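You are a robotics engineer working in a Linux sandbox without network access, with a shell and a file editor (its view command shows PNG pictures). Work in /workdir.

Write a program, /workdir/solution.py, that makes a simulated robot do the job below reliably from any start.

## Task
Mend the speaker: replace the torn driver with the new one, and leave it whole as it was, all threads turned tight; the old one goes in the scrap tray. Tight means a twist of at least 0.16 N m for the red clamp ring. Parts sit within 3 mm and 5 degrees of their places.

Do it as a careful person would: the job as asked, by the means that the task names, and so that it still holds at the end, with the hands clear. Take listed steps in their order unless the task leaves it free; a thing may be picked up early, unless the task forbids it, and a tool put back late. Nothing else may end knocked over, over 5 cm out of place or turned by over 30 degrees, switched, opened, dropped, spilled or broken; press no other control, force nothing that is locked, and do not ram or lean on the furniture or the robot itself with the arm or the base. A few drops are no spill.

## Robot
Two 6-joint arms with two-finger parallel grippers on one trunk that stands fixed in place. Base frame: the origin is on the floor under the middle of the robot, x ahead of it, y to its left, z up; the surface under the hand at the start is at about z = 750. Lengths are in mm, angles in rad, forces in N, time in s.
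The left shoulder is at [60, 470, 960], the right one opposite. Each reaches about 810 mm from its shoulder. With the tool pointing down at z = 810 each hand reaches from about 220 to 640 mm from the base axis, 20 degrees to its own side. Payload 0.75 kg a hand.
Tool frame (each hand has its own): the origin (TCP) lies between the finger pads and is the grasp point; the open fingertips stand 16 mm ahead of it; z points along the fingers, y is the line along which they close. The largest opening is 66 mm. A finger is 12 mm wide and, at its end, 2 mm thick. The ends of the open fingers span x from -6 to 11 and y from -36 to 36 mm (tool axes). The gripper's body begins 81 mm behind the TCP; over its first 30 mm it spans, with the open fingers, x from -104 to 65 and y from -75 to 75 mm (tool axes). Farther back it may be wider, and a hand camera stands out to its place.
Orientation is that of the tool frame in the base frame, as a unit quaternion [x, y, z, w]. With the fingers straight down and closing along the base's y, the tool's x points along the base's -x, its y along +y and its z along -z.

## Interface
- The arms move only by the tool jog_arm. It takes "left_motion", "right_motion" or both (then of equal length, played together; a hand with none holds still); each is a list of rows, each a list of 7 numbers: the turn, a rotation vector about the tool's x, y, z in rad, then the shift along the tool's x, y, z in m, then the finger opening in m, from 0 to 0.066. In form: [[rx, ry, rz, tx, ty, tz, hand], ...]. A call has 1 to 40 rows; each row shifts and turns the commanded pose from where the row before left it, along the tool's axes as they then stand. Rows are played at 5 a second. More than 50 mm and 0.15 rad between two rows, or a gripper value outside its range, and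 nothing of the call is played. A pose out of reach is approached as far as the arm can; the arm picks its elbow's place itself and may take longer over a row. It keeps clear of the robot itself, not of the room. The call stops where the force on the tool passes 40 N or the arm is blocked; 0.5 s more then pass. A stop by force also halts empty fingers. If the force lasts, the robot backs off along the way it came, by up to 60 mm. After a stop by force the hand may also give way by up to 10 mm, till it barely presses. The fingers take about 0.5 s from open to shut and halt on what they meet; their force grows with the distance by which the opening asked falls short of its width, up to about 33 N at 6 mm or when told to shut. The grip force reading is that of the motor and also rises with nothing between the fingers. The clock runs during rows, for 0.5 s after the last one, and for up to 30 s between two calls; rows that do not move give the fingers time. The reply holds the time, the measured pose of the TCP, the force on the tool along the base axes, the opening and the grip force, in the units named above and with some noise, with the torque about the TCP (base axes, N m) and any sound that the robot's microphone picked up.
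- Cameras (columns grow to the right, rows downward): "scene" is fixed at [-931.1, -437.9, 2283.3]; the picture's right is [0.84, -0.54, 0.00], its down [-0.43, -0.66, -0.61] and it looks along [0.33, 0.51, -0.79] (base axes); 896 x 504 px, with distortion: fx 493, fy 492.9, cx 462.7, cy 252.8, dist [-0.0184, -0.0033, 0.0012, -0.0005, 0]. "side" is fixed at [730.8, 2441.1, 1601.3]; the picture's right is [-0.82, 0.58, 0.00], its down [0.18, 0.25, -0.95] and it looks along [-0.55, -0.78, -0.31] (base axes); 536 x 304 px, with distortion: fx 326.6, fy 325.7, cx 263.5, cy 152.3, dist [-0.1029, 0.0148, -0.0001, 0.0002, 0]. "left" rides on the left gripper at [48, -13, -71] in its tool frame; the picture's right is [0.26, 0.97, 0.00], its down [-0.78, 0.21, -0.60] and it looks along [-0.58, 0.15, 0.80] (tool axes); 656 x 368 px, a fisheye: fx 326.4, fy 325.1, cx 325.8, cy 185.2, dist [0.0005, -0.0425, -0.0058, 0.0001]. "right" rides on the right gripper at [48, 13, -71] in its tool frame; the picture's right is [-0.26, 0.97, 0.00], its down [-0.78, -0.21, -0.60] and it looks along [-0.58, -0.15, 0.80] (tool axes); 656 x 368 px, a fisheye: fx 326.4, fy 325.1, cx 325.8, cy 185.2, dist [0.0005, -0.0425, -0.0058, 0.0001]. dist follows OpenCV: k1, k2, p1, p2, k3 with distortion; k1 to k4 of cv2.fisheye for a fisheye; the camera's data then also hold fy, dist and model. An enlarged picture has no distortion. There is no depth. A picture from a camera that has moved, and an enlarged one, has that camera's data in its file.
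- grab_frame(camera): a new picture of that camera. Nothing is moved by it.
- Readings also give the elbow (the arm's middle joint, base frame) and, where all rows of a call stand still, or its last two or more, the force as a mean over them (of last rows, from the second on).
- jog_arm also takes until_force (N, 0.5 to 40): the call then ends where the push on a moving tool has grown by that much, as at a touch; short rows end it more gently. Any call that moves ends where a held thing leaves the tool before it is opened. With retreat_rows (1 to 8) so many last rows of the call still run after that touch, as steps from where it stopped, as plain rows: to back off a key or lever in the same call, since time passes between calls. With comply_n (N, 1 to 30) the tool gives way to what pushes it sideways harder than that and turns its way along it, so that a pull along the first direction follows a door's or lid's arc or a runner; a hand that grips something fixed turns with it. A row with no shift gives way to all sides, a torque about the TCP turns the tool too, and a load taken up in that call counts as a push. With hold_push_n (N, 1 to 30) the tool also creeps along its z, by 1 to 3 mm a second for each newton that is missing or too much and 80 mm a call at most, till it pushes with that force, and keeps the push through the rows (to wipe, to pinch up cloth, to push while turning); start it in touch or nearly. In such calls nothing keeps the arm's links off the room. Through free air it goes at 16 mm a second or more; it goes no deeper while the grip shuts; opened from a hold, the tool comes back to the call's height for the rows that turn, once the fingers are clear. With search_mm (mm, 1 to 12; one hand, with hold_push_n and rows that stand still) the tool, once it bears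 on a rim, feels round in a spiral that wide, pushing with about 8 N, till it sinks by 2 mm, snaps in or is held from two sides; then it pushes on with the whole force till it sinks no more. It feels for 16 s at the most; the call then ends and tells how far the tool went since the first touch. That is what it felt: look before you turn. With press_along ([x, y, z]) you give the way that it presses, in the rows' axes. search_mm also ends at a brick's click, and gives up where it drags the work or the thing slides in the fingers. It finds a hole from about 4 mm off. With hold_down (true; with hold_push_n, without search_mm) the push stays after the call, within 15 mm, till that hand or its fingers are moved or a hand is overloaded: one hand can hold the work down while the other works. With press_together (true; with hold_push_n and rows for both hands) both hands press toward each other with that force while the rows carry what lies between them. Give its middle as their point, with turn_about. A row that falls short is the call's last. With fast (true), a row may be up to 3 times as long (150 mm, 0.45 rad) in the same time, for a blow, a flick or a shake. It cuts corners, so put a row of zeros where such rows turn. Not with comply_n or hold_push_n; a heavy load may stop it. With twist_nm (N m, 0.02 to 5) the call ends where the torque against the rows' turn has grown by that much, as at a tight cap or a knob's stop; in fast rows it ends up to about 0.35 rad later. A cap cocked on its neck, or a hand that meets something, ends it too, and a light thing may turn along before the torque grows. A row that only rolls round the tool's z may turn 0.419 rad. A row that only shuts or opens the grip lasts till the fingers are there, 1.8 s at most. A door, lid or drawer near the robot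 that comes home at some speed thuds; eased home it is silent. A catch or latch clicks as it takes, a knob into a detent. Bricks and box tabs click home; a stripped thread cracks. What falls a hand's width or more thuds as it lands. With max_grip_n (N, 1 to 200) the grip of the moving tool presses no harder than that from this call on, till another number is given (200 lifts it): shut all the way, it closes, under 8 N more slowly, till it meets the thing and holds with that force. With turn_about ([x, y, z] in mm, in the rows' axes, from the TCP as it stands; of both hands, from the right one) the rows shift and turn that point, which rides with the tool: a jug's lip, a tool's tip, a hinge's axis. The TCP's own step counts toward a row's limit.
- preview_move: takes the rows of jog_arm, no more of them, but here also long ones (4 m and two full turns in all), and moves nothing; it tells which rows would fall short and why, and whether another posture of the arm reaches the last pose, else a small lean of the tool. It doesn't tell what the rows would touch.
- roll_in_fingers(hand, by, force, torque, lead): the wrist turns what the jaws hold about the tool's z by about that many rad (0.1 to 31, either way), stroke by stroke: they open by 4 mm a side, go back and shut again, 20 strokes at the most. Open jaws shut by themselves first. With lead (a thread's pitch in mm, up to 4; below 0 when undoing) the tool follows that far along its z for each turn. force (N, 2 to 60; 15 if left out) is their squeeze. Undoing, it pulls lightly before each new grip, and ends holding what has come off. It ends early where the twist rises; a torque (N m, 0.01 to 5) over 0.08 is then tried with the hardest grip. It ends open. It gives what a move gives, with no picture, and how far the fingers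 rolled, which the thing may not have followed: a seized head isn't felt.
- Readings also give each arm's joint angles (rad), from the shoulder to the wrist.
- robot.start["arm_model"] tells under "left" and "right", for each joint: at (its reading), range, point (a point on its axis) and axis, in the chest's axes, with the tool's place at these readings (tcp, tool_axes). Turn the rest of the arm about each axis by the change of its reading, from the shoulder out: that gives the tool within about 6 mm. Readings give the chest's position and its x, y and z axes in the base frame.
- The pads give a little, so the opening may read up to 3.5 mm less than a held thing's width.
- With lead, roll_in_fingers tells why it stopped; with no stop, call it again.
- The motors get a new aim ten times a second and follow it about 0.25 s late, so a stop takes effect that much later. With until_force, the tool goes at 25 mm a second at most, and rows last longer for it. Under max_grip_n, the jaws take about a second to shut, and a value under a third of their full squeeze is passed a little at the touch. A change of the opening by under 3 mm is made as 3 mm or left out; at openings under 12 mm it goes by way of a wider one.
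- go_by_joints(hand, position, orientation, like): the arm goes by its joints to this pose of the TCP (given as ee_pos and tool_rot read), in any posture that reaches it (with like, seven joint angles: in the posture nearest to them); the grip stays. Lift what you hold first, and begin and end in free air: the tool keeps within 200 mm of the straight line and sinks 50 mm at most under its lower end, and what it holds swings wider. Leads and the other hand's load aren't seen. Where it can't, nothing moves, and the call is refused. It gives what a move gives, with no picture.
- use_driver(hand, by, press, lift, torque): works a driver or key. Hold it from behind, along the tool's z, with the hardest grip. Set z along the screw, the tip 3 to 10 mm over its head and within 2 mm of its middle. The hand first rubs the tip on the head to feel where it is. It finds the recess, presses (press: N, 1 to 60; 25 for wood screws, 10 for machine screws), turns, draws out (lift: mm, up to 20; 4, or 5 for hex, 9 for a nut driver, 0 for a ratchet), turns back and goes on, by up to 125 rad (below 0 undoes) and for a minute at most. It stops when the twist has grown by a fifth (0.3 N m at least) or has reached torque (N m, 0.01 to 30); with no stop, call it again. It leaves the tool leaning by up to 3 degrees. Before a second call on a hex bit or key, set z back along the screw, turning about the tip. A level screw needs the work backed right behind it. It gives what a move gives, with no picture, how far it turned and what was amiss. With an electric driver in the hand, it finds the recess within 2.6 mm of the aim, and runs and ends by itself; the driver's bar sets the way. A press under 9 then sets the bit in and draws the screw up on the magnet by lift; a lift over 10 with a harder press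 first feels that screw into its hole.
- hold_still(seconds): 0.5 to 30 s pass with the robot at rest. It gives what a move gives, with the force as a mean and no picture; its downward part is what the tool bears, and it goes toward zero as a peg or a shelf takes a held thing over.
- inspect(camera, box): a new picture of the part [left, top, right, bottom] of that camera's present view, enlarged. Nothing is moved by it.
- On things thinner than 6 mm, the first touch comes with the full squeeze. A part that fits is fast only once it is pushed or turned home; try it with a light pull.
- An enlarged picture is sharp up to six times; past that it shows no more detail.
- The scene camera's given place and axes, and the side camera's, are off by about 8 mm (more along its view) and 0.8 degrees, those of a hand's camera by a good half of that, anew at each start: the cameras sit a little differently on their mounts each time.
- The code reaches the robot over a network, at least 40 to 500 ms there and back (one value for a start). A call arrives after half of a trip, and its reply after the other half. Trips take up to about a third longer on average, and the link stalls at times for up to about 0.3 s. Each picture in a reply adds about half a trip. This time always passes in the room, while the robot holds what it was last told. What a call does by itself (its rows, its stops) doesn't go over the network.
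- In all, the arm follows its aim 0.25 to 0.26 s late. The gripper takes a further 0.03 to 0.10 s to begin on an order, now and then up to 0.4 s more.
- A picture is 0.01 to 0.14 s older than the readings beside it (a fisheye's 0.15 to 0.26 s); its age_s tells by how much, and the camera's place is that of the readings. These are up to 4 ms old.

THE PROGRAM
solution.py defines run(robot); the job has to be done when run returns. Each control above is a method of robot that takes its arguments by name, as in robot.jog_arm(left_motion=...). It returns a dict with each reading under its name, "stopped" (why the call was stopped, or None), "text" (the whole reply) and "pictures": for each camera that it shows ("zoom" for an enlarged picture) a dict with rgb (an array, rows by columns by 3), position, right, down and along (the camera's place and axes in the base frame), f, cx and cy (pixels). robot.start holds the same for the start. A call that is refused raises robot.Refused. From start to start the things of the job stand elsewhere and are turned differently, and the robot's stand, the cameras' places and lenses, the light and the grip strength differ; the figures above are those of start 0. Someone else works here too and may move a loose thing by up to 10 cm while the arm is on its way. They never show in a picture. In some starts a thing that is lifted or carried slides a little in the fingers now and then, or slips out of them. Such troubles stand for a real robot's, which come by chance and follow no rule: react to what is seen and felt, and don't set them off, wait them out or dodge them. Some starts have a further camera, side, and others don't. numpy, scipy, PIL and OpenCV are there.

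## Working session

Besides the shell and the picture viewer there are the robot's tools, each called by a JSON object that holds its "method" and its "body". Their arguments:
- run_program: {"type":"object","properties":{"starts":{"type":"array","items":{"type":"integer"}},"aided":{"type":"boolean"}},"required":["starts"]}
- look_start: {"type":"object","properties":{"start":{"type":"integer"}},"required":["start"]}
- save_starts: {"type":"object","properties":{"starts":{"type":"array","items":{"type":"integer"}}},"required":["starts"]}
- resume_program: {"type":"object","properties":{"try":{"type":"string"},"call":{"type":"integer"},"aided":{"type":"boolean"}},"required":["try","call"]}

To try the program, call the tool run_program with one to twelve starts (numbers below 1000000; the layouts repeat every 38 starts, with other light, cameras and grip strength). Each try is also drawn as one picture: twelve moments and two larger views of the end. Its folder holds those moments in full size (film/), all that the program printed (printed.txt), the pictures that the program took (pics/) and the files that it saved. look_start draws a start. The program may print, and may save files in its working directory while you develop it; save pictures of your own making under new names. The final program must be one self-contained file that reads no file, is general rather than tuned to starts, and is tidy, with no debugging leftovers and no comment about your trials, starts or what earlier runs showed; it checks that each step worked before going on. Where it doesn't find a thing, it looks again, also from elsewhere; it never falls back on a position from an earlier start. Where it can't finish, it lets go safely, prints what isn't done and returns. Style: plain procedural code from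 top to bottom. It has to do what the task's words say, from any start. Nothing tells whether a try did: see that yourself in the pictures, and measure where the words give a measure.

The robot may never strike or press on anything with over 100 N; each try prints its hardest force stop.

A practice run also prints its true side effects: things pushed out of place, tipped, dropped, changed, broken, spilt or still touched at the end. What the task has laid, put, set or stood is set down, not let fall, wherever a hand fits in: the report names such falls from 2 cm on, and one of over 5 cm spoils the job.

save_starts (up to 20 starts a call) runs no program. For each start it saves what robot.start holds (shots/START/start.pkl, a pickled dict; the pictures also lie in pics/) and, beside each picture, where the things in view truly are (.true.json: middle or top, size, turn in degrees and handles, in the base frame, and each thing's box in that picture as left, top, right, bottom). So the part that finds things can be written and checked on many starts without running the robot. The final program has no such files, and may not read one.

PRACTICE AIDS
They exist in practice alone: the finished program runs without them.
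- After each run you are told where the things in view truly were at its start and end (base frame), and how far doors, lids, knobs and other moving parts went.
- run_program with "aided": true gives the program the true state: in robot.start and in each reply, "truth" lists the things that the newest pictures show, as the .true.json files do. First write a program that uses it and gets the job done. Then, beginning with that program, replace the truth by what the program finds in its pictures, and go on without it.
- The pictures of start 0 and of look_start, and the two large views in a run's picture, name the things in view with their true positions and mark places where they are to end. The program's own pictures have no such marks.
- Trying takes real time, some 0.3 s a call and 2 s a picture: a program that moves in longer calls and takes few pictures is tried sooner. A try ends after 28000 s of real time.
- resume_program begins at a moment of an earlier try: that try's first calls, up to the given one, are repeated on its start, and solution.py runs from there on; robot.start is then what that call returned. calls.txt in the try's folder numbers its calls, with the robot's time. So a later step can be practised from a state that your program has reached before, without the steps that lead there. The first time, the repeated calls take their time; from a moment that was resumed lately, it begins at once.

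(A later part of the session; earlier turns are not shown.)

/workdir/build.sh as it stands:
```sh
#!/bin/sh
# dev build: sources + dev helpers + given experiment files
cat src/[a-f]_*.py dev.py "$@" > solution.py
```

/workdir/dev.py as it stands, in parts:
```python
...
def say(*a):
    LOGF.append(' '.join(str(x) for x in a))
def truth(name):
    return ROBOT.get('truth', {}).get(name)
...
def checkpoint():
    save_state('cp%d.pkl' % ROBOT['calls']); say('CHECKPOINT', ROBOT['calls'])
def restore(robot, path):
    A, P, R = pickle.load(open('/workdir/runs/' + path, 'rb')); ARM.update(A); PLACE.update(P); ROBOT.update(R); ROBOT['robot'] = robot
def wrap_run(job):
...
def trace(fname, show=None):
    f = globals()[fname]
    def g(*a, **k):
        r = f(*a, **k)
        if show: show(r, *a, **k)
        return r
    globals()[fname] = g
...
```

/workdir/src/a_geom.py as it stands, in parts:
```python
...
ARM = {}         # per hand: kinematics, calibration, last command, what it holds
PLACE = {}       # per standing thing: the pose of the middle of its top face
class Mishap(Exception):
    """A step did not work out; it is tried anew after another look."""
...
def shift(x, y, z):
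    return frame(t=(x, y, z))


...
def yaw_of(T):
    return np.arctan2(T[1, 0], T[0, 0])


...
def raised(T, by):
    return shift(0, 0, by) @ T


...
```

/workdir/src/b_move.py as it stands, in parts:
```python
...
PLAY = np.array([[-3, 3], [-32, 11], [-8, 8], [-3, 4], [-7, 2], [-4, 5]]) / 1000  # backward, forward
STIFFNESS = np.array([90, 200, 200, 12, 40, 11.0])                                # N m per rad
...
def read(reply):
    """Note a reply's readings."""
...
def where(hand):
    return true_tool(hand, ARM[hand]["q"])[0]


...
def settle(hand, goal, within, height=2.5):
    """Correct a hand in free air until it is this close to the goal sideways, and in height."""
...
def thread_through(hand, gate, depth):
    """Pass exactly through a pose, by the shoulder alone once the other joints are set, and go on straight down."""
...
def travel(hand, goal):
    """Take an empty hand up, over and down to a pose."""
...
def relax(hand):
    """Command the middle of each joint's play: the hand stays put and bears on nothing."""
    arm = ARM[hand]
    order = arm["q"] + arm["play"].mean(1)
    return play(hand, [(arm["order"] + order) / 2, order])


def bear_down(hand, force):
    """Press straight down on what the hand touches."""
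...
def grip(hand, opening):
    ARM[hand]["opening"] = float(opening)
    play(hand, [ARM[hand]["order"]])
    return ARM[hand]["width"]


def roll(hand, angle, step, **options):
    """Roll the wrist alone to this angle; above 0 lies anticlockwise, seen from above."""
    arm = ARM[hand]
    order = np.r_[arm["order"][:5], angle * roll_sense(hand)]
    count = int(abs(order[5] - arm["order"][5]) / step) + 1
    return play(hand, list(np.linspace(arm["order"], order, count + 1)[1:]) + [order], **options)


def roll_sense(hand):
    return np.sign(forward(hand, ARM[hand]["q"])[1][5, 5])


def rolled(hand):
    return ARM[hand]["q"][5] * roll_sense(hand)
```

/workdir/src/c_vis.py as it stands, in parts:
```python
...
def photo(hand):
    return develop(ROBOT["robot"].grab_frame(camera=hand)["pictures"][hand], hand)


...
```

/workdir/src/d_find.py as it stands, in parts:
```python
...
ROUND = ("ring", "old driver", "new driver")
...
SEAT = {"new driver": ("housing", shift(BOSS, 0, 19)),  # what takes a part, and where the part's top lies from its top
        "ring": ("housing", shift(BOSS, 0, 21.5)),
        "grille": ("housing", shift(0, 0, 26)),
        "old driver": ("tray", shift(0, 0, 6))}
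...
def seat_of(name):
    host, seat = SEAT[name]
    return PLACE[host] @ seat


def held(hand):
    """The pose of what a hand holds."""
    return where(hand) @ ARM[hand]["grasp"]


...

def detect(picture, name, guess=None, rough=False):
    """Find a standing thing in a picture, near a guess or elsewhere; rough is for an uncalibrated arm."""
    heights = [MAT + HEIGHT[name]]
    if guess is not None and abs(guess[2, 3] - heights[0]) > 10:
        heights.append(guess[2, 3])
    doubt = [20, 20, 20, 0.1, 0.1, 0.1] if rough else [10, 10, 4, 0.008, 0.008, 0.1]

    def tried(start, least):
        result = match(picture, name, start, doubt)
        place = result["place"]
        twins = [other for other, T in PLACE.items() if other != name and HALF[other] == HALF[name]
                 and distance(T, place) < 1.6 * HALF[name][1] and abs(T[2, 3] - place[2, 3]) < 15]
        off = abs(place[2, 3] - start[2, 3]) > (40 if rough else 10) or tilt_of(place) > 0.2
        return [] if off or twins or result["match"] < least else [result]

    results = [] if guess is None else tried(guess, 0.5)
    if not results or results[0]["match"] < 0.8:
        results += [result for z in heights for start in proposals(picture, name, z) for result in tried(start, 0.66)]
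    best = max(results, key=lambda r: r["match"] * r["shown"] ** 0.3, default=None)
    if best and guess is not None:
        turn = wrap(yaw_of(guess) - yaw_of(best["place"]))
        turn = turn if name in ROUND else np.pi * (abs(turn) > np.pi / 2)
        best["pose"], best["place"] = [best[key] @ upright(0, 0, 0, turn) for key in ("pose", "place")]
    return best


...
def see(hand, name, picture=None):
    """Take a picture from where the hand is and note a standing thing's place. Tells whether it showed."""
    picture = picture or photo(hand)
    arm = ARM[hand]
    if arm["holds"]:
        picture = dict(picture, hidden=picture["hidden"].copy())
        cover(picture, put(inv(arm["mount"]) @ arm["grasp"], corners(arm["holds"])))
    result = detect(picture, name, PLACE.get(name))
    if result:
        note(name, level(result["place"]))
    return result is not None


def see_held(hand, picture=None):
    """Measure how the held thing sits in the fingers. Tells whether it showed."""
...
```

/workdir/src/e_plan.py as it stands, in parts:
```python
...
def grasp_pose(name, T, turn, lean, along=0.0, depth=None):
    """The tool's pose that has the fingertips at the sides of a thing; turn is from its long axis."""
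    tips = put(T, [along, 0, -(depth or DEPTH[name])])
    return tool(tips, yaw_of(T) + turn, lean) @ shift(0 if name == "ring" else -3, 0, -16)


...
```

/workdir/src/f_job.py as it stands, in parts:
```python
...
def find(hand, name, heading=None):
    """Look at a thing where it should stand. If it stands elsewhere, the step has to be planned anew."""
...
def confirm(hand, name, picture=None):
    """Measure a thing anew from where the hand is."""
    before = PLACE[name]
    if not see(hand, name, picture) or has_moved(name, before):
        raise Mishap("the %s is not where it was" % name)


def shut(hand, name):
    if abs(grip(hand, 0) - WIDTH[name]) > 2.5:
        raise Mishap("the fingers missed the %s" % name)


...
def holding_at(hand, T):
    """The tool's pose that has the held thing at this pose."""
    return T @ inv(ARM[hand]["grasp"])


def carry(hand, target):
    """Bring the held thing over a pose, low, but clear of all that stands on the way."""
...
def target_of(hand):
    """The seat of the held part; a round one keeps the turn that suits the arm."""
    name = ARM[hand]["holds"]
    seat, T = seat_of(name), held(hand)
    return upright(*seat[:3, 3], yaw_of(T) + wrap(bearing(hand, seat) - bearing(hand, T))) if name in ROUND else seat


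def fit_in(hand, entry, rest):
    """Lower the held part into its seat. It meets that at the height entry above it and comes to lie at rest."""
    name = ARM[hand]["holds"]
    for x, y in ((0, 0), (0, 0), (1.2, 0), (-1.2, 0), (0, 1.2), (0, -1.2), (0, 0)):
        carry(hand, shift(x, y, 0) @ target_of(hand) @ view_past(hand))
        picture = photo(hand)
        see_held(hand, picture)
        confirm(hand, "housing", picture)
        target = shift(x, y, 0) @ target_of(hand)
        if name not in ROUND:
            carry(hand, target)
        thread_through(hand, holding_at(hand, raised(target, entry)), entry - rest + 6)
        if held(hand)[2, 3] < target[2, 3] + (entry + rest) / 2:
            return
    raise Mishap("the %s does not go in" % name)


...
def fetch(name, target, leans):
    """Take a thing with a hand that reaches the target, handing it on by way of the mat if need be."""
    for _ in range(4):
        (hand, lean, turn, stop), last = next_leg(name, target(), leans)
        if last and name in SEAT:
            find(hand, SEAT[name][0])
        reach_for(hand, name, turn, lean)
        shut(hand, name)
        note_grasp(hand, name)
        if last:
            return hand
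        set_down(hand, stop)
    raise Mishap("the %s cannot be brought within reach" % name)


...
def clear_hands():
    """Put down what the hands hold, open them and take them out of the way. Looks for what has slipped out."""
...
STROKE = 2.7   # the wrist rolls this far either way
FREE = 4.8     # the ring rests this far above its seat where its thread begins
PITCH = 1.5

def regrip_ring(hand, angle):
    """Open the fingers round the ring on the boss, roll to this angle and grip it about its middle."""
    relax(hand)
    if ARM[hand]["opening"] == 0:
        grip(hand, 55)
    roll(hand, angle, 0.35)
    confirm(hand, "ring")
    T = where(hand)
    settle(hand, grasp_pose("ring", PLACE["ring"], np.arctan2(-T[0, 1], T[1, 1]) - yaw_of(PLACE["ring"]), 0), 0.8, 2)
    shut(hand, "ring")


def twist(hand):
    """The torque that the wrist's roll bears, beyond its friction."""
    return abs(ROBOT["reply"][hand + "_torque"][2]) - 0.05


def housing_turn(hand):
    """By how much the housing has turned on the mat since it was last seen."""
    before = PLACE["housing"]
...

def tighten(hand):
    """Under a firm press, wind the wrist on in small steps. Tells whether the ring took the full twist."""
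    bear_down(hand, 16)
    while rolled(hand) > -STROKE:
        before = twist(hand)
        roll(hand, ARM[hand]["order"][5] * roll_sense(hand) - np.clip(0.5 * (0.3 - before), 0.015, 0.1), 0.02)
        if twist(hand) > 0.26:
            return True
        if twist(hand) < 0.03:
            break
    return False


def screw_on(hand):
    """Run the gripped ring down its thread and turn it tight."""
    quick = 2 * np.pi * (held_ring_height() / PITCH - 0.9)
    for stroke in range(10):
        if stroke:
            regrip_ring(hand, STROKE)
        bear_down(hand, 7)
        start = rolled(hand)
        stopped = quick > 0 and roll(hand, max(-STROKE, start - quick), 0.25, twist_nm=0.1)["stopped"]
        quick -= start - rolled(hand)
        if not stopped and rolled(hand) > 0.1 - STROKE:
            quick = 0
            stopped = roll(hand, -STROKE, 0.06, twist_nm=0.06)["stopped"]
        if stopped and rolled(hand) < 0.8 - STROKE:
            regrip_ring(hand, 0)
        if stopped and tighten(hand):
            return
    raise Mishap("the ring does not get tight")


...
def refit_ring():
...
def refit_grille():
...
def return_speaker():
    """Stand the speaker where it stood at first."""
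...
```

```bash
cd /workdir && grep -n "> refit_ring" runs/022_start22/log.txt; awk '/> insert_new_driver/{f=1} f' runs/022_start22/log.txt | cut -c1-190 | grep -vE "see |moved (l|r)" | head -150
```

```text
290:#233 t452 > refit_ring
#180 t366 > insert_new_driver
#180 t366 >> next_leg new driver [354.1 -53.1 806.8 y-84] (0.00)
#180 << next_leg = ((left,0.00,-0.98,[334.0 32.0 781.0 y-2]),False)
#180 t366 >> reach_for left new driver -0.98 0.00
#180 t366 >>> find left new driver -0.98
      detect new driver pic 42 0.97 1.00 [332.1 62.6 781.7 y0] moved [-3.41  3.11  7.6 ]
      detect new driver pic 43 0.98 1.00 [331.4 63.2 782.4 y0] moved [-0.78  0.55  0.79]
#188       settled l [333.6  61.5 807.3] err [ 0.61  0.78 -0.19] [ 0.05 -0.28 -0.3 ] lead [-1 15  0 -1  1  3] F [1.1, -3.2, 3.9] T [0.28, 0.19, 0.0] w 54.0 0.0
#189       settled l [333.1  60.8 792.7] err [0.06 0.11 0.79] [ 0.17 -0.2   0.16] lead [ 0 15  2  9 -3  0] F [1.1, 0.2, 3.6] T [0.23, 0.16, -0.02] w 54.0 0.1
#190       grip 0 l [332.9  60.8 792.6]  lead [ 2 15  2  4 -3  5] F [-1.2, 1.3, 6.3] T [0.12, -0.03, -0.06] w 34.4 31.4
      see_held True [ 2.78 -0.57 10.14] tilt 0.2 [330.9 62.8 782.5 y0] {'name': 'new driver', 'centre': [327.0, 63.0, 769.0], 'size': [36.0, 36.0, 24.0], 'yaw': -101.0, 'tilt': 0, 'foot_top_
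#191 t385 >> set_down left [334.0 32.0 781.0 y-2]
#191 t385 >>> carry left [334.0 32.0 781.0 y-2]
      see_held True [ 2.75 -0.57 10.21] tilt 0.4 [332.9 30.9 790.2 y-2] {'name': 'new driver', 'centre': [330.0, 31.0, 777.0], 'size': [36.0, 36.0, 24.0], 'yaw': -103.0, 'tilt': 0, 'foot_top
#196 t392 >>> let_go left
#198       grip 54 l [338.2  27.1 792.6]  lead [ 0 -5 -1  1 -4  3] F [2.4, -3.0, -0.7] T [0.17, 0.1, 0.02] w 54.5 0.0
#199 t396 >> next_leg new driver [354.1 -53.1 806.8 y-84] (0.00)
#199 << next_leg = ((right,0.00,1.10,[354.1 -53.1 806.8 y-8]),True)
#199 t396 >> find right housing
      detect housing pic 46 1.00 0.94 [355.4 -75.6 788.5 y-85] moved [ 0.53 -0.8   0.67]
#203 t409 >> reach_for right new driver 1.10 0.00
#203 t409 >>> find right new driver 1.07
      detect new driver pic 47 0.98 1.00 [335.9 28.1 782.8 y-2] moved [-0.38 -1.16  0.82]
      detect new driver pic 48 1.00 1.00 [335.6 28.4 782.2 y-2] moved [-0.29  0.27 -0.55]
#212       settled r [337.8  31.1 809.9] err [0.76 0.14 2.62] [-0.42  0.01  0.  ] lead [ 0  6 10  2 -2  2] F [-1.9, -4.1, 2.0] T [-0.15, 0.15, 0.0] w 54.5 0.0
#219       settled r [338.9  32.6 793. ] err [1.86 1.65 1.31] [-1.05 -0.35 -0.16] lead [ 0  6  6  2  4 -1] F [0.9, 0.3, 1.5] T [0.2, -0.04, -0.02] w 54.5 0.0
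#220       grip 0 r [338.8  31.8 792.9]  lead [ 0  6  5  3  1 -1] F [8.2, 14.2, 9.2] T [-0.36, 0.15, -0.03] w 34.5 30.6
      see_held True [ 5.04  0.24 10.88] tilt 0.4 [336.2 27.2 782.1 y-2] {'name': 'new driver', 'centre': [333.0, 28.0, 769.0], 'size': [36.0, 36.0, 24.0], 'yaw': -103.0, 'tilt': 0, 'foot_top
#221 t433 >> fit_in right 15 0
#221 t433 >>> carry right [353.4 -53.7 807.5 y-8]
      see_held True [ 4.98  0.24 10.99] tilt 0.6 [354.7 -54.0 826.5 y-8] {'name': 'new driver', 'centre': [351.0, -53.0, 814.0], 'size': [36.0, 36.0, 24.0], 'yaw': -109.0, 'tilt': 1, 'foot_t
      detect housing pic 50 0.93 0.51 [354.8 -76.0 788.3 y-84] moved [ 0.37 -0.68 -0.18]
#224 t439 >>> thread_through right [355.7 -49.9 833.2 y-125] 21
#229       through r [356.4 -47.8 817.1] err [  0.7    2.04 -16.04] [0.27 0.37 0.02] lead [ 0 13  8 -2 -7  2] F [-9.9, -13.4, 6.6] T [0.3, -0.03, 0.0] w 34.5 30.8
#229 t448 >> let_go right
#231       grip 54 r [356.1 -47.4 817.2]  lead [  1 -17   7  -2  -2   1] F [6.6, 8.7, -1.0] T [-0.28, 0.12, 0.06] w 53.5 0.1
#232 t452 >> check_seated right new driver (2,2,2.50)
      detect housing pic 51 0.92 0.63 [354.9 -75.5 787.8 y-85] moved [-0.47  0.15 -0.52]
      detect new driver pic 51 0.99 1.00 [352.8 -53.0 807.0 y-8] moved [-0.43 -1.6   1.26]
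CHECKPOINT 233
#233 t452 > refit_ring
#233 t452 >> next_leg ring [352.8 -53.6 809.3 y-85] (0.00)
#233 << next_leg = ((right,0.00,-1.55,[352.8 -53.6 809.3 y144]),True)
#233 t452 >> find right housing
      detect housing pic 52 1.00 0.94 [355.2 -76.2 788.4 y-85] moved [0.66 0.21 0.61]
#236 t456 >> reach_for right ring -1.55 0.00
#236 t456 >>> find right ring 0.57
      detect ring pic 53 0.94 1.00 [529.0 -167.4 775.0 y122] moved [-0.33 -2.79  0.66]
      detect ring pic 54 0.88 1.00 [528.3 -167.2 774.9 y122] moved [ 0.51  0.49 -0.05]
#242       settled r [ 527.5 -166.8  801.3] err [-0.89  0.46  1.34] [ 0.08  0.25 -0.05] lead [  0   8  10 -15  -7   5] F [3.4, 2.0, 3.2] T [-0.16, 0.26, 0.05] w 60.5 0.2
#243       settled r [ 528.9 -167.1  781.2] err [0.52 0.13 1.27] [-0.22  0.04  0.11] lead [  0   5  19 -10 -14   2] F [-2.5, -1.3, 4.0] T [-0.03, 0.23, -0.03] w 60.5 0.1
#244       grip 0 r [ 528.4 -167.1  780. ]  lead [ -1   3  20  -9 -15   1] F [-14.1, -8.3, 2.4] T [0.18, -0.27, -0.01] w 44.2 30.8
      see_held True [0.31 0.41 5.54] tilt 0.5 [527.9 -167.0 774.4 y122] {'name': 'red clamp ring', 'centre': [524.0, -167.0, 766.0], 'size': [46.0, 46.0, 18.0], 'yaw': -97.0, 'tilt': 0, 'foo
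#245 t470 >> fit_in right 15.50 4.80
#245 t470 >>> carry right [353.1 -54.2 809.9 y143]
      see_held True [0.19 0.42 5.92] tilt 0.8 [351.6 -52.6 835.2 y143] {'name': 'red clamp ring', 'centre': [348.0, -52.0, 826.0], 'size': [46.0, 46.0, 18.0], 'yaw': -76.0, 'tilt': 1, 'foot_
      detect housing pic 56 0.81 0.51 [353.1 -73.8 791.3 y-85] moved [-2.52 -1.83  2.97]
#248 t477 >>> thread_through right [351.6 -51.9 834.3 y-126] 16.70
#251       through r [353.1 -52.9 819.4] err [  1.45  -1.01 -14.86] [-1.15  0.09  0.19] lead [ 2 11  6  1 -7  3] F [-7.5, -10.5, 2.6] T [0.26, -0.15, 0.04] w 44.1 30.3
#251 t484 >> screw_on right
#252       bear 7 r [353.3 -53.3 818.6]  lead [ -1  24  15 -11  -4  -2] F [2.0, 5.5, 13.8] T [-0.19, 0.29, 0.03] w 44.0 30.6
   #253 jog_arm stopped in row 12 (right hand): the torque grew by the amount asked; the commanded pose is now the measured one ['stopped in row 12 (right hand): the torque grew by the amoun
#253       roll -2.70 q -0.628 tw 0.03 r [353.1 -53.2 818. ]  lead [0 0 0 0 0 0] F [3.0, 3.0, 2.5] T [0.1, 0.14, -0.08] w 43.9 29.7
#253 t491 >>> tighten right
#254       bear 16 r [353.2 -53.4 818. ]  lead [ -4  49  24 -11  -6  10] F [2.8, 6.7, 21.7] T [0.18, 0.2, 0.01] w 44.0 30.3
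#255       roll -0.73 q -0.702 tw 0.03 r [353.3 -53.5 816.8]  lead [-4 50 18 -9  4 24] F [6.7, 11.4, 23.0] T [0.15, 0.21, 0.08] w 43.9 30.3
#256       roll -0.83 q -0.808 tw 0.01 r [353.3 -53.6 816.4]  lead [-4 50 17 -8  5 18] F [6.8, 12.1, 22.0] T [0.18, 0.17, 0.06] w 43.8 30.2
#256 <<< tighten = False
#256 t497 >>> regrip_ring right 2.70
#258       grip 55 r [353.8 -54.9 816.4]  lead [-1 -6 -2  1  4  8] F [4.2, 5.2, -1.7] T [0.02, -0.06, 0.0] w 54.8 0.0
#259       roll 2.70 q 2.702 tw -0.01 r [354.2 -55.3 818.2]  lead [-1 -5  4  3 -6  2] F [-5.3, -7.6, -1.8] T [0.26, -0.14, -0.04] w 54.8 0.2
      detect ring pic 57 0.75 0.95 [354.1 -54.0 813.5 y143] moved [-1.83 -0.1   0.01]
#266       settled r [354.2 -54.9 818.4] err [ 0.1  -0.82 -0.11] [-0.42 -1.09 -0.05] lead [ 2 -9  5 -2 -7  9] F [-0.2, -1.3, -1.9] T [0.07, 0.01, -0.01] w 54.8 0.1
#267       grip 0 r [354.  -54.  818.2]  lead [ 0 -9  5  2 -4  7] F [6.8, 8.7, 0.7] T [-0.18, 0.36, 0.03] w 45.0 31.0
#268       bear 7 r [354.1 -54.1 818. ]  lead [-1 26 10 -7  3  9] F [5.5, 9.9, 14.7] T [-0.15, 0.2, -0.05] w 45.0 31.4
#271       roll -2.70 q -2.684 tw 0.02 r [352.8 -55.6 814.4]  lead [-3 21  7 -3  2 16] F [-1.2, -1.3, 7.0] T [0.31, -0.02, 0.07] w 44.3 29.2
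#271 t539 >>> regrip_ring right 2.70
#273       grip 55 r [352.3 -57.1 812.5]  lead [ 0 -9 -3 -3  5  9] F [7.4, 10.1, -1.8] T [-0.22, 0.21, -0.07] w 55.3 0.1
#274       roll 2.70 q 2.704 tw -0.04 r [352.6 -57.5 813.3]  lead [ 0 -8 -1  0  1  4] F [2.5, 3.4, -3.3] T [0.23, -0.17, -0.01] w 55.3 0.1
      detect ring pic 58 0.74 0.97 [354.4 -56.6 812.4 y143] moved [-1.79  1.87 -1.09]
#281       settled r [354.5 -57.2 816.4] err [ 0.12 -0.62 -1.05] [ 0.4  -0.48  0.14] lead [ 5 -9  3 -6 -9 22] F [0.0, -0.2, -1.2] T [0.05, 0.06, -0.01] w 55.3 0.0
#282       grip 0 r [353.8 -56.8 816.4]  lead [ 2 -8  3 -2 -8 11] F [0.5, 0.3, -0.5] T [0.01, 0.14, 0.02] w 43.5 30.9
#283       bear 7 r [354.2 -56.6 815.9]  lead [ 0 25  9 -9  4 13] F [1.5, 3.8, 10.9] T [0.19, 0.08, -0.02] w 43.5 30.3
#286       roll -2.70 q -2.684 tw 0.00 r [353.7 -58.  814.1]  lead [-1 21 11 -4 -3 16] F [-1.4, -0.6, 7.8] T [0.15, 0.05, 0.05] w 43.5 30.3
#286 t584 >>> regrip_ring right 2.70
#288       grip 55 r [353.9 -58.3 814.2]  lead [ 1 -9  3 -5 -2 11] F [3.5, 5.4, -1.0] T [-0.11, 0.19, -0.03] w 54.5 0.0
#289       roll 2.70 q 2.709 tw -0.02 r [354.8 -58.6 814.4]  lead [ 2 -8  3 -3 -1  9] F [5.6, 8.9, -0.4] T [-0.23, 0.13, -0.03] w 54.5 0.1
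      detect ring pic 59 0.73 0.97 [354.5 -58.8 810.8 y143] moved [-1.41  1.66 -1.62]
#290       settled r [354.8 -58.6 814.4] err [ 0.27  0.17 -1.37] [-0.18 -0.91  0.  ] lead [ 2 -8  3 -3 -1  9] F [5.6, 8.9, -0.4] T [-0.23, 0.13, -0.03] w 54.5 0.1
#291       grip 0 r [354.4 -58.9 814.4]  lead [ 2 -7  1 -3  0 14] F [7.6, 10.2, 1.7] T [-0.24, 0.25, 0.0] w 44.5 31.2
#292       bear 7 r [354.4 -58.8 814.3]  lead [-1 24 12 -7 -1  6] F [-7.2, -8.6, 9.1] T [0.48, -0.11, -0.13] w 44.5 30.3
#295       roll -2.70 q -2.679 tw 0.01 r [354.  -59.9 811. ]  lead [-1 19  8 -6  2 21] F [-2.0, -1.7, 5.2] T [0.34, -0.03, 0.06] w 43.7 28.6
#295 t623 >>> regrip_ring right 2.70
#297       grip 55 r [354.3 -60.3 811.2]  lead [ 0 -9  3 -2 -3 11] F [2.4, 4.4, -1.0] T [-0.22, 0.27, 0.01] w 54.7 0.0
#298       roll 2.70 q 2.704 tw -0.01 r [353.6 -61.3 809.8]  lead [ 1 -8 -3 -3  2  4] F [4.1, 5.5, -0.5] T [-0.15, 0.11, -0.04] w 54.7 0.2
      detect ring pic 60 0.81 0.97 [354.8 -62.1 809.7 y143] moved [-2.18  2.48 -1.1 ]
#302       settled r [355.  -62.5 813.8] err [ 0.25 -0.45 -0.94] [-0.41 -1.3  -0.34] lead [ 6 -9  3 -6  3 17] F [-0.3, -0.4, -1.2] T [0.19, -0.18, 0.0] w 54.7 0.0
#303       grip 0 r [354.5 -62.3 813.8]  lead [ 4 -8  2 -5  4 17] F [3.7, 4.7, -0.6] T [0.02, 0.1, 0.0] w 45.0 30.4
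#304       bear 7 r [354.3 -62.4 813.7]  lead [ 0 25 10 -7  1  9] F [2.7, 3.0, 10.1] T [0.32, 0.2, -0.07] w 45.0 31.1
   #305 jog_arm stopped in row 27 (right hand): the torque grew by the amount asked; the commanded pose is now the measured one ['stopped in row 27 (right hand): the torque grew by the amoun
#305       roll -2.70 q 1.171 tw 0.06 r [353.9 -63.5 812.5]  lead [0 0 0 0 0 0] F [4.9, 6.0, 3.1] T [-0.35, 0.31, -0.11] w 44.8 30.3
#305 t646 >>> tighten right
#306       bear 16 r [353.9 -63.6 812. ]  lead [-3 47 21 -1  2  2] F [2.7, 5.5, 18.1] T [-0.07, 0.15, 0.01] w 44.8 30.5
#307       roll 1.06 q 1.068 tw 0.04 r [353.9 -64.  811. ]  lead [-2 45 21 -1  2 11] F [-0.5, 2.3, 18.0] T [0.0, -0.07, 0.09] w 44.5 30.0
#308       roll 0.96 q 0.970 tw 0.19 r [353.9 -65.7 807.9]  lead [-2 41 15  4  7 13] F [3.8, 5.3, 15.4] T [-0.24, -0.01, 0.24] w 43.9 26.6
#309       roll 0.90 q 0.927 tw 0.25 r [353.8 -65.8 807.7]  lead [-1 41 15  2  6 25] F [4.0, 6.7, 17.7] T [-0.11, -0.15, 0.3] w 43.9 27.3
#310       roll 0.88 q 0.897 tw 0.21 r [353.7 -65.9 807.8]  lead [-1 41 16  2  5 20] F [-2.5, -1.6, 13.9] T [0.28, -0.21, 0.26] w 43.9 27.6
#311       roll 0.83 q 0.852 tw 0.15 r [353.6 -66.  807.6]  lead [-2 41 16  4  4 20] F [0.3, 0.8, 15.0] T [0.23, -0.21, 0.2] w 43.9 28.1
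#312       roll 0.76 q 0.780 tw 0.18 r [353.3 -66.  807.4]  lead [-2 40 16  2  4 23] F [-2.4, -1.4, 14.8] T [0.3, -0.21, 0.23] w 43.8 27.5
#313       roll 0.70 q 0.730 tw 0.33 r [353.2 -66.  807.1]  lead [-2 40 16  2  4 33] F [-0.8, 0.0, 15.6] T [0.05, -0.25, 0.38] w 43.7 27.2
#313 <<< tighten = True
#315       grip 55 r [353.1 -66.3 807.3]  lead [ 2 -9  4 -6 -2 12] F [0.3, 0.5, -2.0] T [0.28, -0.12, -0.01] w 54.7 0.1
#316 t662 >> check_seated right ring (2,2,1.50)
      detect housing pic 61 0.99 0.58 [354.2 -86.7 788.3 y-88] moved [12.96 -0.15 -3.05]
      detect ring pic 61 0.88 1.00 [353.4 -65.0 809.9 y140] moved [ 8.9  -5.72  3.28]
CHECKPOINT 317
#317 t662 > refit_grille
#317 t662 >> next_leg grille [354.2 -86.7 814.3 y-88] (0.00)
#317 << next_leg = ((right,0.00,3.14,[354.2 -86.7 814.3 y-88]),True)
#317 t662 >> find right housing
      detect housing pic 62 0.95 0.97 [354.4 -86.9 788.4 y-88] moved [0.15 0.25 0.11]
#320 t669 >> reach_for right grille 3.14 0.00
#320 t669 >>> find right grille 1.61
      detect grille pic 63 1.00 1.00 [458.2 -75.3 781.0 y-87] moved [ 1.2   2.24 -0.51]
      detect grille pic 64 0.98 0.73 [457.3 -75.5 781.7 y-87] moved [ 0.12 -0.91  0.72]
#326       settled r [457.1 -73.1 806.6] err [ 0.02 -0.59 -0.09] [-0.34 -0.17 -0.21] lead [ -2   7  14  -3 -11   6] F [2.4, 1.5, 3.6] T [-0.14, 0.22, 0.02] w 65.7 0.1
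#333       settled r [456.1 -71.7 782.5] err [-1.01  0.78 -2.25] [ 0.12 -0.32  0.11] lead [  2 -33   7  -5  -7   9] F [1.4, 0.2, -5.3] T [0.19, -0.12, -0.01] w 65.7 0.1
#334       grip 0 r [456.4 -71.5 783.2]  lead [  2 -32   7  -5  -7   9] F [4.5, 2.6, 0.0] T [0.11, 0.0, 0.02] w 58.9 30.7
      see_held True [3.49 0.13 0.28] tilt 0.4 [456.4 -75.0 782.9 y-87] {'name': 'grey speaker grille', 'centre': [453.0, -75.0, 771.0], 'size': [120.0, 60.0, 26.0], 'yaw': -87.0, 'tilt': 0, 
#335 t690 >> fit_in right 8 2
#335 t690 >>> carry right [426.4 -84.6 814.4 y-88]
      see_held True [ 2.5  -0.01  0.52] tilt 0.4 [425.5 -83.3 832.9 y-88] {'name': 'grey speaker grille', 'centre': [421.0, -84.0, 821.0], 'size': [120.0, 60.0, 26.0], 'yaw': -88.0, 'tilt': 
      detect housing pic 66 None 
PRINT Once more: the housing is not where it was
#338 t695 > clear_hands
#338 t695 >> spot_aside right
#338 << spot_aside = [454.0 -76.0 783.0 y-88]
#338 t695 >> set_down right [454.0 -76.0 783.0 y-88]
#338 t695 >>> carry right [454.0 -76.0 783.0 y-88]
      see_held True [2.59 0.01 0.6 ] tilt 0.1 [454.8 -78.6 827.6 y-88] {'name': 'grey speaker grille', 'centre': [451.0, -79.0, 816.0], 'size': [120.0, 60.0, 26.0], 'yaw': -88.0, 'tilt': 1, 
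#342 t704 >>> let_go right
#344       grip 66 r [453.9 -72.7 782.6]  lead [  1 -12   7  -5  -6   7] F [2.0, 1.3, -1.0] T [-0.14, 0.01, 0.04] w 66.0 0.0
#347 t716 > refit_grille
#347 t716 >> next_leg grille [354.4 -86.9 814.4 y-88] (0.00)
#347 << next_leg = ((right,0.00,3.14,[354.4 -86.9 814.4 y-88]),True)
#347 t716 >> find right housing
      detect housing pic 68 0.94 1.00 [354.8 -85.9 788.6 y-88] moved [-0.92  0.44  0.16]
#349 t720 >> reach_for right grille 3.14 0.00
#349 t720 >>> find right grille 1.61
      detect grille pic 69 1.00 1.00 [455.3 -76.4 781.2 y-88] moved [ 1.01  1.31 -0.6 ]
```

```bash
cd /workdir && python3 view.py runs/022_start22 2 1 62 64 66 56; for s in 22 33; do grep "see ring" runs/022_start$s/log.txt | cut -c1-120 | sed -n '1,4p;$p'; grep "see housing" runs/022_start$s/log.txt | head -2| cut -c1-120; done;  awk '/> screw_on/{f=1} /> refit_grille/{f=0} f' runs/022_start33/log.txt | cut -c1-170 | grep -E "roll -|roll [01]|tighten|bear 16"
```

```text
      see ring True true [344.0, -56.0, 800.0] top [790.0, 809.0] yaw -89.0 tilt 0 | err [ 3.35 -1.5 ] 0.7
      see ring True true [344.0, -56.0, 800.0] top [790.0, 809.0] yaw -89.0 tilt 0 | err [ 2.94 -1.87] 0.7
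      see ring True true [344.0, -56.0, 800.0] top [790.0, 809.0] yaw -89.0 tilt 0 | err [ 3.66 -0.58] 0.7
      see ring True true [345.0, -54.0, 801.0] top [792.0, 810.0] yaw -139.0 tilt 0 | err [ 3.91 -0.09] 50.5
      see ring True true [350.0, -64.0, 800.0] top [790.0, 809.0] yaw -71.0 tilt 0 | err [ 3.39 -1.02] 30.9
      see housing True true [344.0, -78.0, 777.0] top [757.0, 797.0] yaw -89.0 tilt 0 | err [ 4.01 -1.88] 0.7
      see housing True true [344.0, -78.0, 777.0] top [757.0, 797.0] yaw -89.0 tilt 0 | err [4.29 0.01] 0.5
      see ring True true [362.0, -123.0, 800.0] top [790.0, 809.0] yaw -90.0 tilt 0 | err [-4.67  3.79] -0.6
      see ring True true [362.0, -123.0, 800.0] top [790.0, 809.0] yaw -90.0 tilt 0 | err [-4.9   4.11] -0.6
      see ring True true [362.0, -123.0, 800.0] top [790.0, 809.0] yaw -90.0 tilt 0 | err [-3.51  5.44] -0.6
      see ring True true [364.0, -123.0, 801.0] top [792.0, 810.0] yaw -142.0 tilt 0 | err [-3.22  5.43] 51.3
      see ring True true [379.0, -116.0, 800.0] top [790.0, 809.0] yaw -161.0 tilt 0 | err [-5.32  3.61] -80.6
      see housing True true [362.0, -145.0, 777.0] top [757.0, 797.0] yaw -90.0 tilt 0 | err [-4.71  3.41] -0.6
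      see housing True true [362.0, -145.0, 777.0] top [757.0, 797.0] yaw -90.0 tilt 0 | err [-4.14  5.15] -0.7
#224       roll -2.70 q -2.705 tw -0.05 r [ 376.9 -110.1  817. ]  lead [-3 15 18 15 -5 -5] F [-1.6, -4.1, 10.9] T [0.16, -0.02, 0.0] w 44.9 31.8
#237       roll -2.70 q -2.705 tw -0.02 r [ 376.5 -110.7  817.6]  lead [-4 16 16 16 -9 -5] F [0.1, -0.7, 11.6] T [-0.12, 0.21, 0.03] w 44.2 33.2
#245       roll -0.72 q -0.719 tw 0.03 r [ 376.3 -111.1  817. ]  lead [ -4  18  14  15 -11  -4] F [-3.7, -5.5, 10.7] T [0.24, -0.04, 0.08] w 43.9 33.2
#246       roll -2.70 q -2.697 tw -0.04 r [ 376.8 -110.8  816. ]  lead [ -4  14  18  17 -11   3] F [-0.4, -0.1, 12.0] T [-0.12, -0.01, 0.01] w 43.9 32.8
#260       roll -2.70 q -2.574 tw 0.08 r [ 377.1 -110.4  812.7]  lead [0 0 0 0 0 0] F [2.3, 4.0, 4.4] T [-0.17, 0.15, -0.13] w 43.6 29.7
#263       roll 0.00 q 0.005 tw -0.02 r [ 375.9 -110.3  812.8]  lead [  1 -13  -1   0  -1   5] F [1.0, 0.4, -2.4] T [0.1, -0.09, -0.03] w 54.8 0.0
#271 t535 >>> tighten right
#272       bear 16 r [ 375.3 -112.   814.7]  lead [ 1 53 21  7  4 16] F [1.6, 1.6, 22.0] T [0.04, -0.28, 0.05] w 43.9 32.9
#273       roll -0.11 q -0.072 tw 0.26 r [ 374.8 -112.3  813.7]  lead [ 2 53 17  4  8 41] F [5.6, 5.6, 20.6] T [-0.2, -0.19, 0.31] w 43.9 32.7
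#274       roll -0.13 q -0.101 tw 0.07 r [ 374.6 -112.4  812.5]  lead [ 1 52 14  3 13 32] F [9.9, 9.1, 20.6] T [-0.3, 0.13, 0.12] w 43.6 32.5
#275       roll -0.23 q -0.194 tw 0.17 r [ 374.3 -112.6  812.3]  lead [ 1 51 15  3 11 39] F [5.5, 4.5, 22.0] T [-0.13, 0.15, 0.22] w 43.6 32.4
#276       roll -0.30 q -0.258 tw 0.31 r [ 374.3 -112.6  812.1]  lead [ 1 51 15  3 11 40] F [6.0, 4.8, 21.2] T [-0.06, 0.13, 0.36] w 43.6 32.4
#276 <<< tighten = True
```

View /tmp/m.png

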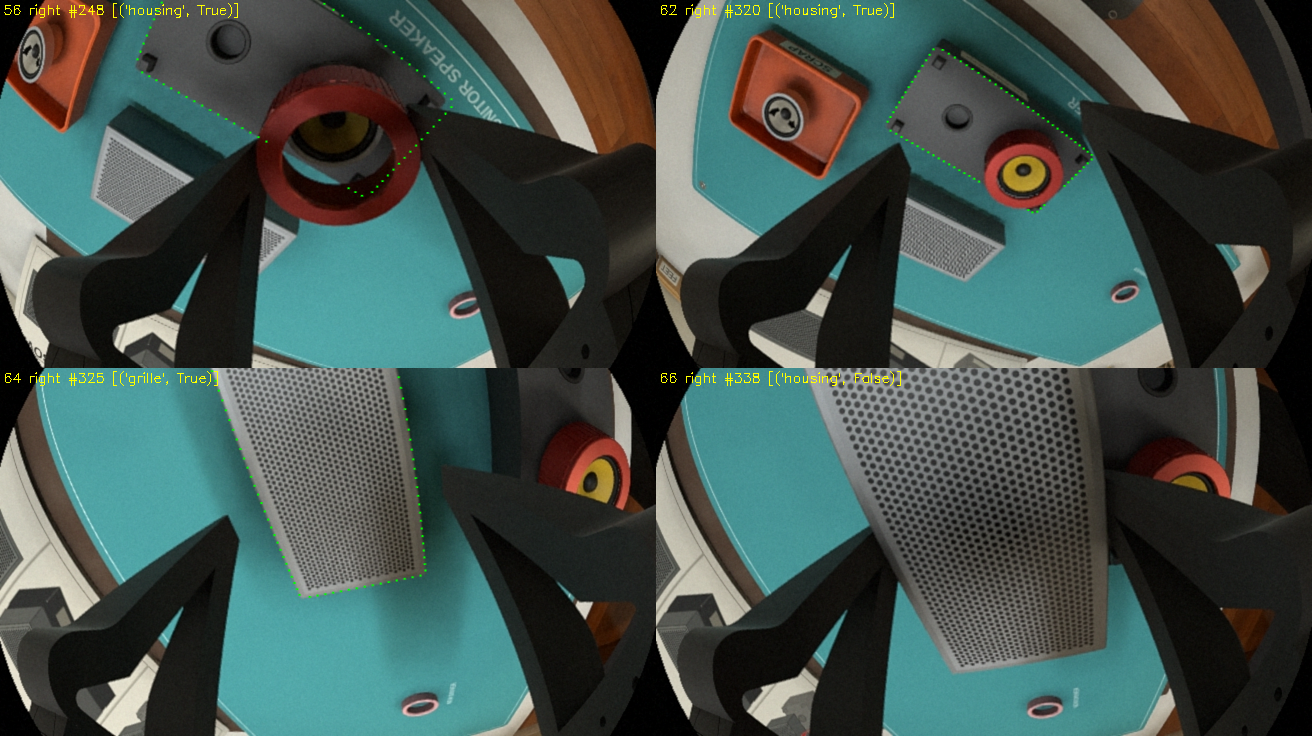

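```bash
cd /workdir && cat > ed.py <<'E'
def sub(path, old, new):
    path='/workdir/src/'+path if '/' not in path else path
    s=open(path).read()
    assert s.count(old)==1, (path, s.count(old), old[:70])
    open(path,'w').write(s.replace(old,new))
def swap(path, name, new):
    "replace a top-level function"
    import re
    path='/workdir/src/'+path
    s=open(path).read()
    m=re.search(r'^def %s\(.*?(?=^\S|\Z)(?<=\n)' % name + '', s[s.index('def %s('%name):].replace('def %s('%name,'def %s('%name,1), re.S|re.M) if False else None
    a=s.index('\ndef %s('%name)+1
    m=re.search(r'\n\n\n(?=\S)', s[a:])
    b=a+m.end() if m else len(s)
    new=new.strip('\n')
    open(path,'w').write(s[:a]+(new+('\n\n\n' if m else '\n') if new else '')+s[b:])
E
python3 - <<'E'
from ed import *
swap('f_job.py','view_past','')
swap('f_job.py','held_ring_height','')
swap('f_job.py','fit_in','''
def fit_in(hand, entry, rest):
    """Lower the held part into its seat. It meets that at the height entry above it and comes to lie at rest."""
    name = ARM[hand]["holds"]
    for x, y in ((0, 0), (0, 0), (1.3, 0), (-1.3, 0), (0, 1.2), (0, -1.2)):
        carry(hand, target_of(hand))
        picture = photo(hand)
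        see_held(hand, picture)
        if name in ROUND:
            confirm(hand, "housing", picture)
        target = target_of(hand) @ shift(x, y, 0)
        thread_through(hand, holding_at(hand, raised(target, entry)), entry - rest + 6)
        if held(hand)[2, 3] < target[2, 3] + (entry + rest) / 2:
            return
    raise Mishap("the %s does not go in" % name)
''')
sub('f_job.py','''            find(hand, SEAT[name][0])
''','''            find(hand, SEAT[name][0], yaw_of(stop) + turn)
        if last and name == "grille":
            travel(hand, raised(grasp_pose(name, seat_of(name), turn, lean), 25))
            confirm(hand, "housing")
''')
swap('f_job.py','regrip_ring','''
def regrip_ring(hand, angle):
    """Open the fingers round the ring on the boss, roll to this angle and grip it about its middle."""
    arm = ARM[hand]
    relax(hand)
    if arm["opening"] == 0:
        grip(hand, 55)
    way = np.sign(angle * roll_sense(hand) - arm["order"][5])
    roll(hand, angle, 0.35)
    arm["play"][5] = PLAY[5] + arm["order"][5] - arm["q"][5] - PLAY[5, int(way > 0)]
    confirm(hand, "ring")
    T = where(hand)
    settle(hand, grasp_pose("ring", PLACE["ring"], np.arctan2(-T[0, 1], T[1, 1]) - yaw_of(PLACE["ring"]), 0), 1.0)
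    shut(hand, "ring")
''')
swap('f_job.py','twist','''
def twist(hand):
    """The torque that the wrist's roll bears, beyond its friction."""
    arm = ARM[hand]
    lead = arm["order"][5] - arm["q"][5]
    return abs(lead - np.clip(lead, *arm["play"][5])) * STIFFNESS[5]
''')
swap('f_job.py','tighten','''
def tighten(hand):
    """Under a firm press, wind the wrist on in small steps. Tells whether the ring took the full twist."""
    regrip_ring(hand, rolled(hand) + 1.5 if rolled(hand) < 1.2 else STROKE + 0.2)
    bear_down(hand, 12)
    twists = []
    for _ in range(20):
        roll(hand, ARM[hand]["order"][5] * roll_sense(hand) - 0.05, 0.025)
        twists.append(twist(hand))
        if min(twists[-2:]) > 0.25 and len(twists) > 1:
            return True
        if len(twists) > 4 and max(twists[-4:]) < 0.08:
            break
    return np.median(twists[-5:]) > 0.2
''')
swap('f_job.py','screw_on','''
def screw_on(hand):
    """Run the gripped ring down its thread and turn it tight."""
    quick = 2 * np.pi * (min(FREE, PLACE["ring"][2, 3] - seat_of("ring")[2, 3]) / PITCH - 0.9)
    for stroke in range(10):
        if stroke:
            regrip_ring(hand, STROKE)
        bear_down(hand, 6)
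        start = rolled(hand)
        stopped = quick > 0 and roll(hand, max(-STROKE, start - quick), 0.25, twist_nm=0.15)["stopped"]
        quick -= start - rolled(hand)
        if not stopped and rolled(hand) > 0.1 - STROKE:
            quick = 0
            stopped = roll(hand, -STROKE, 0.08, twist_nm=0.08)["stopped"]
        if stopped and tighten(hand):
            return
    raise Mishap("the ring does not get tight")
''')
sub('d_find.py','''def detect(picture, name, guess=None, rough=False):''','''def detect(picture, name, guess=None, rough=False):''')
sub('d_find.py','''    doubt = [20, 20, 20, 0.1, 0.1, 0.1] if rough else [10, 10, 4, 0.008, 0.008, 0.1]
''','''    doubt = [20, 20, 20, 0.1, 0.1, 0.1] if rough else [10, 10, 4, 0.008, 0.008, 0.1]
    if picture.get("partly"):
        doubt[2:5] = 0.1, 0.002, 0.002
''')
sub('d_find.py','''hidden=picture["hidden"].copy())''','''hidden=picture["hidden"].copy(), partly=True)''')
E
cat > y5.py <<'E'
def job(robot):
    restore(robot, '022_start22/cp233.pkl')
    _t = twist
    def pic(tag, h):
        photo(h); a, b = truth('red clamp ring'), truth('black speaker housing')
        say('   TRUE', tag, a['centre'], a['yaw'], b['centre'], b['yaw'], 'rel', a['yaw'] - b['yaw'], 'wrist %.1f' % np.degrees(rolled(h)))
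    trace('roll', lambda r, h, a, s, **k: pic('', h) if s < 0.03 else None)
    refit_ring()
    checkpoint()
    refit_grille()
    checkpoint()
    return_speaker(); clear_hands()
run = wrap_run(job)
E
./build.sh y2.py y5.py
```

```text
(no output)
```

{"method": "resume_program", "body": {"try": "022_start22", "call": 233, "aided": true}}

```text
start 22: the program ran to its end; ended at 614 s after 91 calls; force stops 0; side effects: none; picture: runs/023_start22/film.png
truly, at the start (base frame, mm): black speaker housing middle [413.0, 30.0, 777.0], turned -80.0 degrees; new driver middle [328.0, 63.0, 769.0], turned -101.0 degrees; grey speaker grille middle [413.0, 30.0, 800.0], turned -80.0 degrees; scrap top [418.0, -215.0, 761.0], turned -90.0 degrees; scrap tray middle [418.0, -215.0, 768.0], turned -90.0 degrees; teal kit board middle [448.0, -5.0, 758.0], turned -90.0 degrees
truly, at the end (base frame, mm): black speaker housing middle [354.0, -84.0, 777.0], turned -86.0 degrees; new driver middle [352.0, -62.0, 794.0], turned -113.0 degrees; red clamp ring middle [353.0, -62.0, 800.0], turned -78.0 degrees; grey speaker grille middle [454.0, -75.0, 770.0], turned -87.0 degrees; torn driver middle [419.0, -212.0, 773.0], turned -104.0 degrees; scrap top [418.0, -215.0, 761.0], turned -90.0 degrees; teal kit board middle [448.0, -5.0, 758.0], turned -90.0 degrees; scrap tray middle [418.0, -215.0, 768.0], turned -90.0 degrees; leaflet middle [736.0, 2.0, 883.0], turned -87.0 degrees; yellow cloth middle [704.0, 422.0, 772.0], its own corners [[594.0, 391.0, 751.0], [717.0, 386.0, 751.0], [748.0, 503.0, 751.0], [675.0, 368.0, 772.0]], 18% lying open
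 1.5))
    ~~~~~~~~~~~~^^^^^^^^^^^^^^^^^^^^^^^^^^^
  File "solution.py", line 1655, in g
    try: r = f(*a, **k)
             ~^^^^^^^^^
  File "solution.py", line 1271, in check_seated
    raise Mishap("the %s does not lie in its place" % name)
<run_path>.Mishap: the ring does not lie in its place
```

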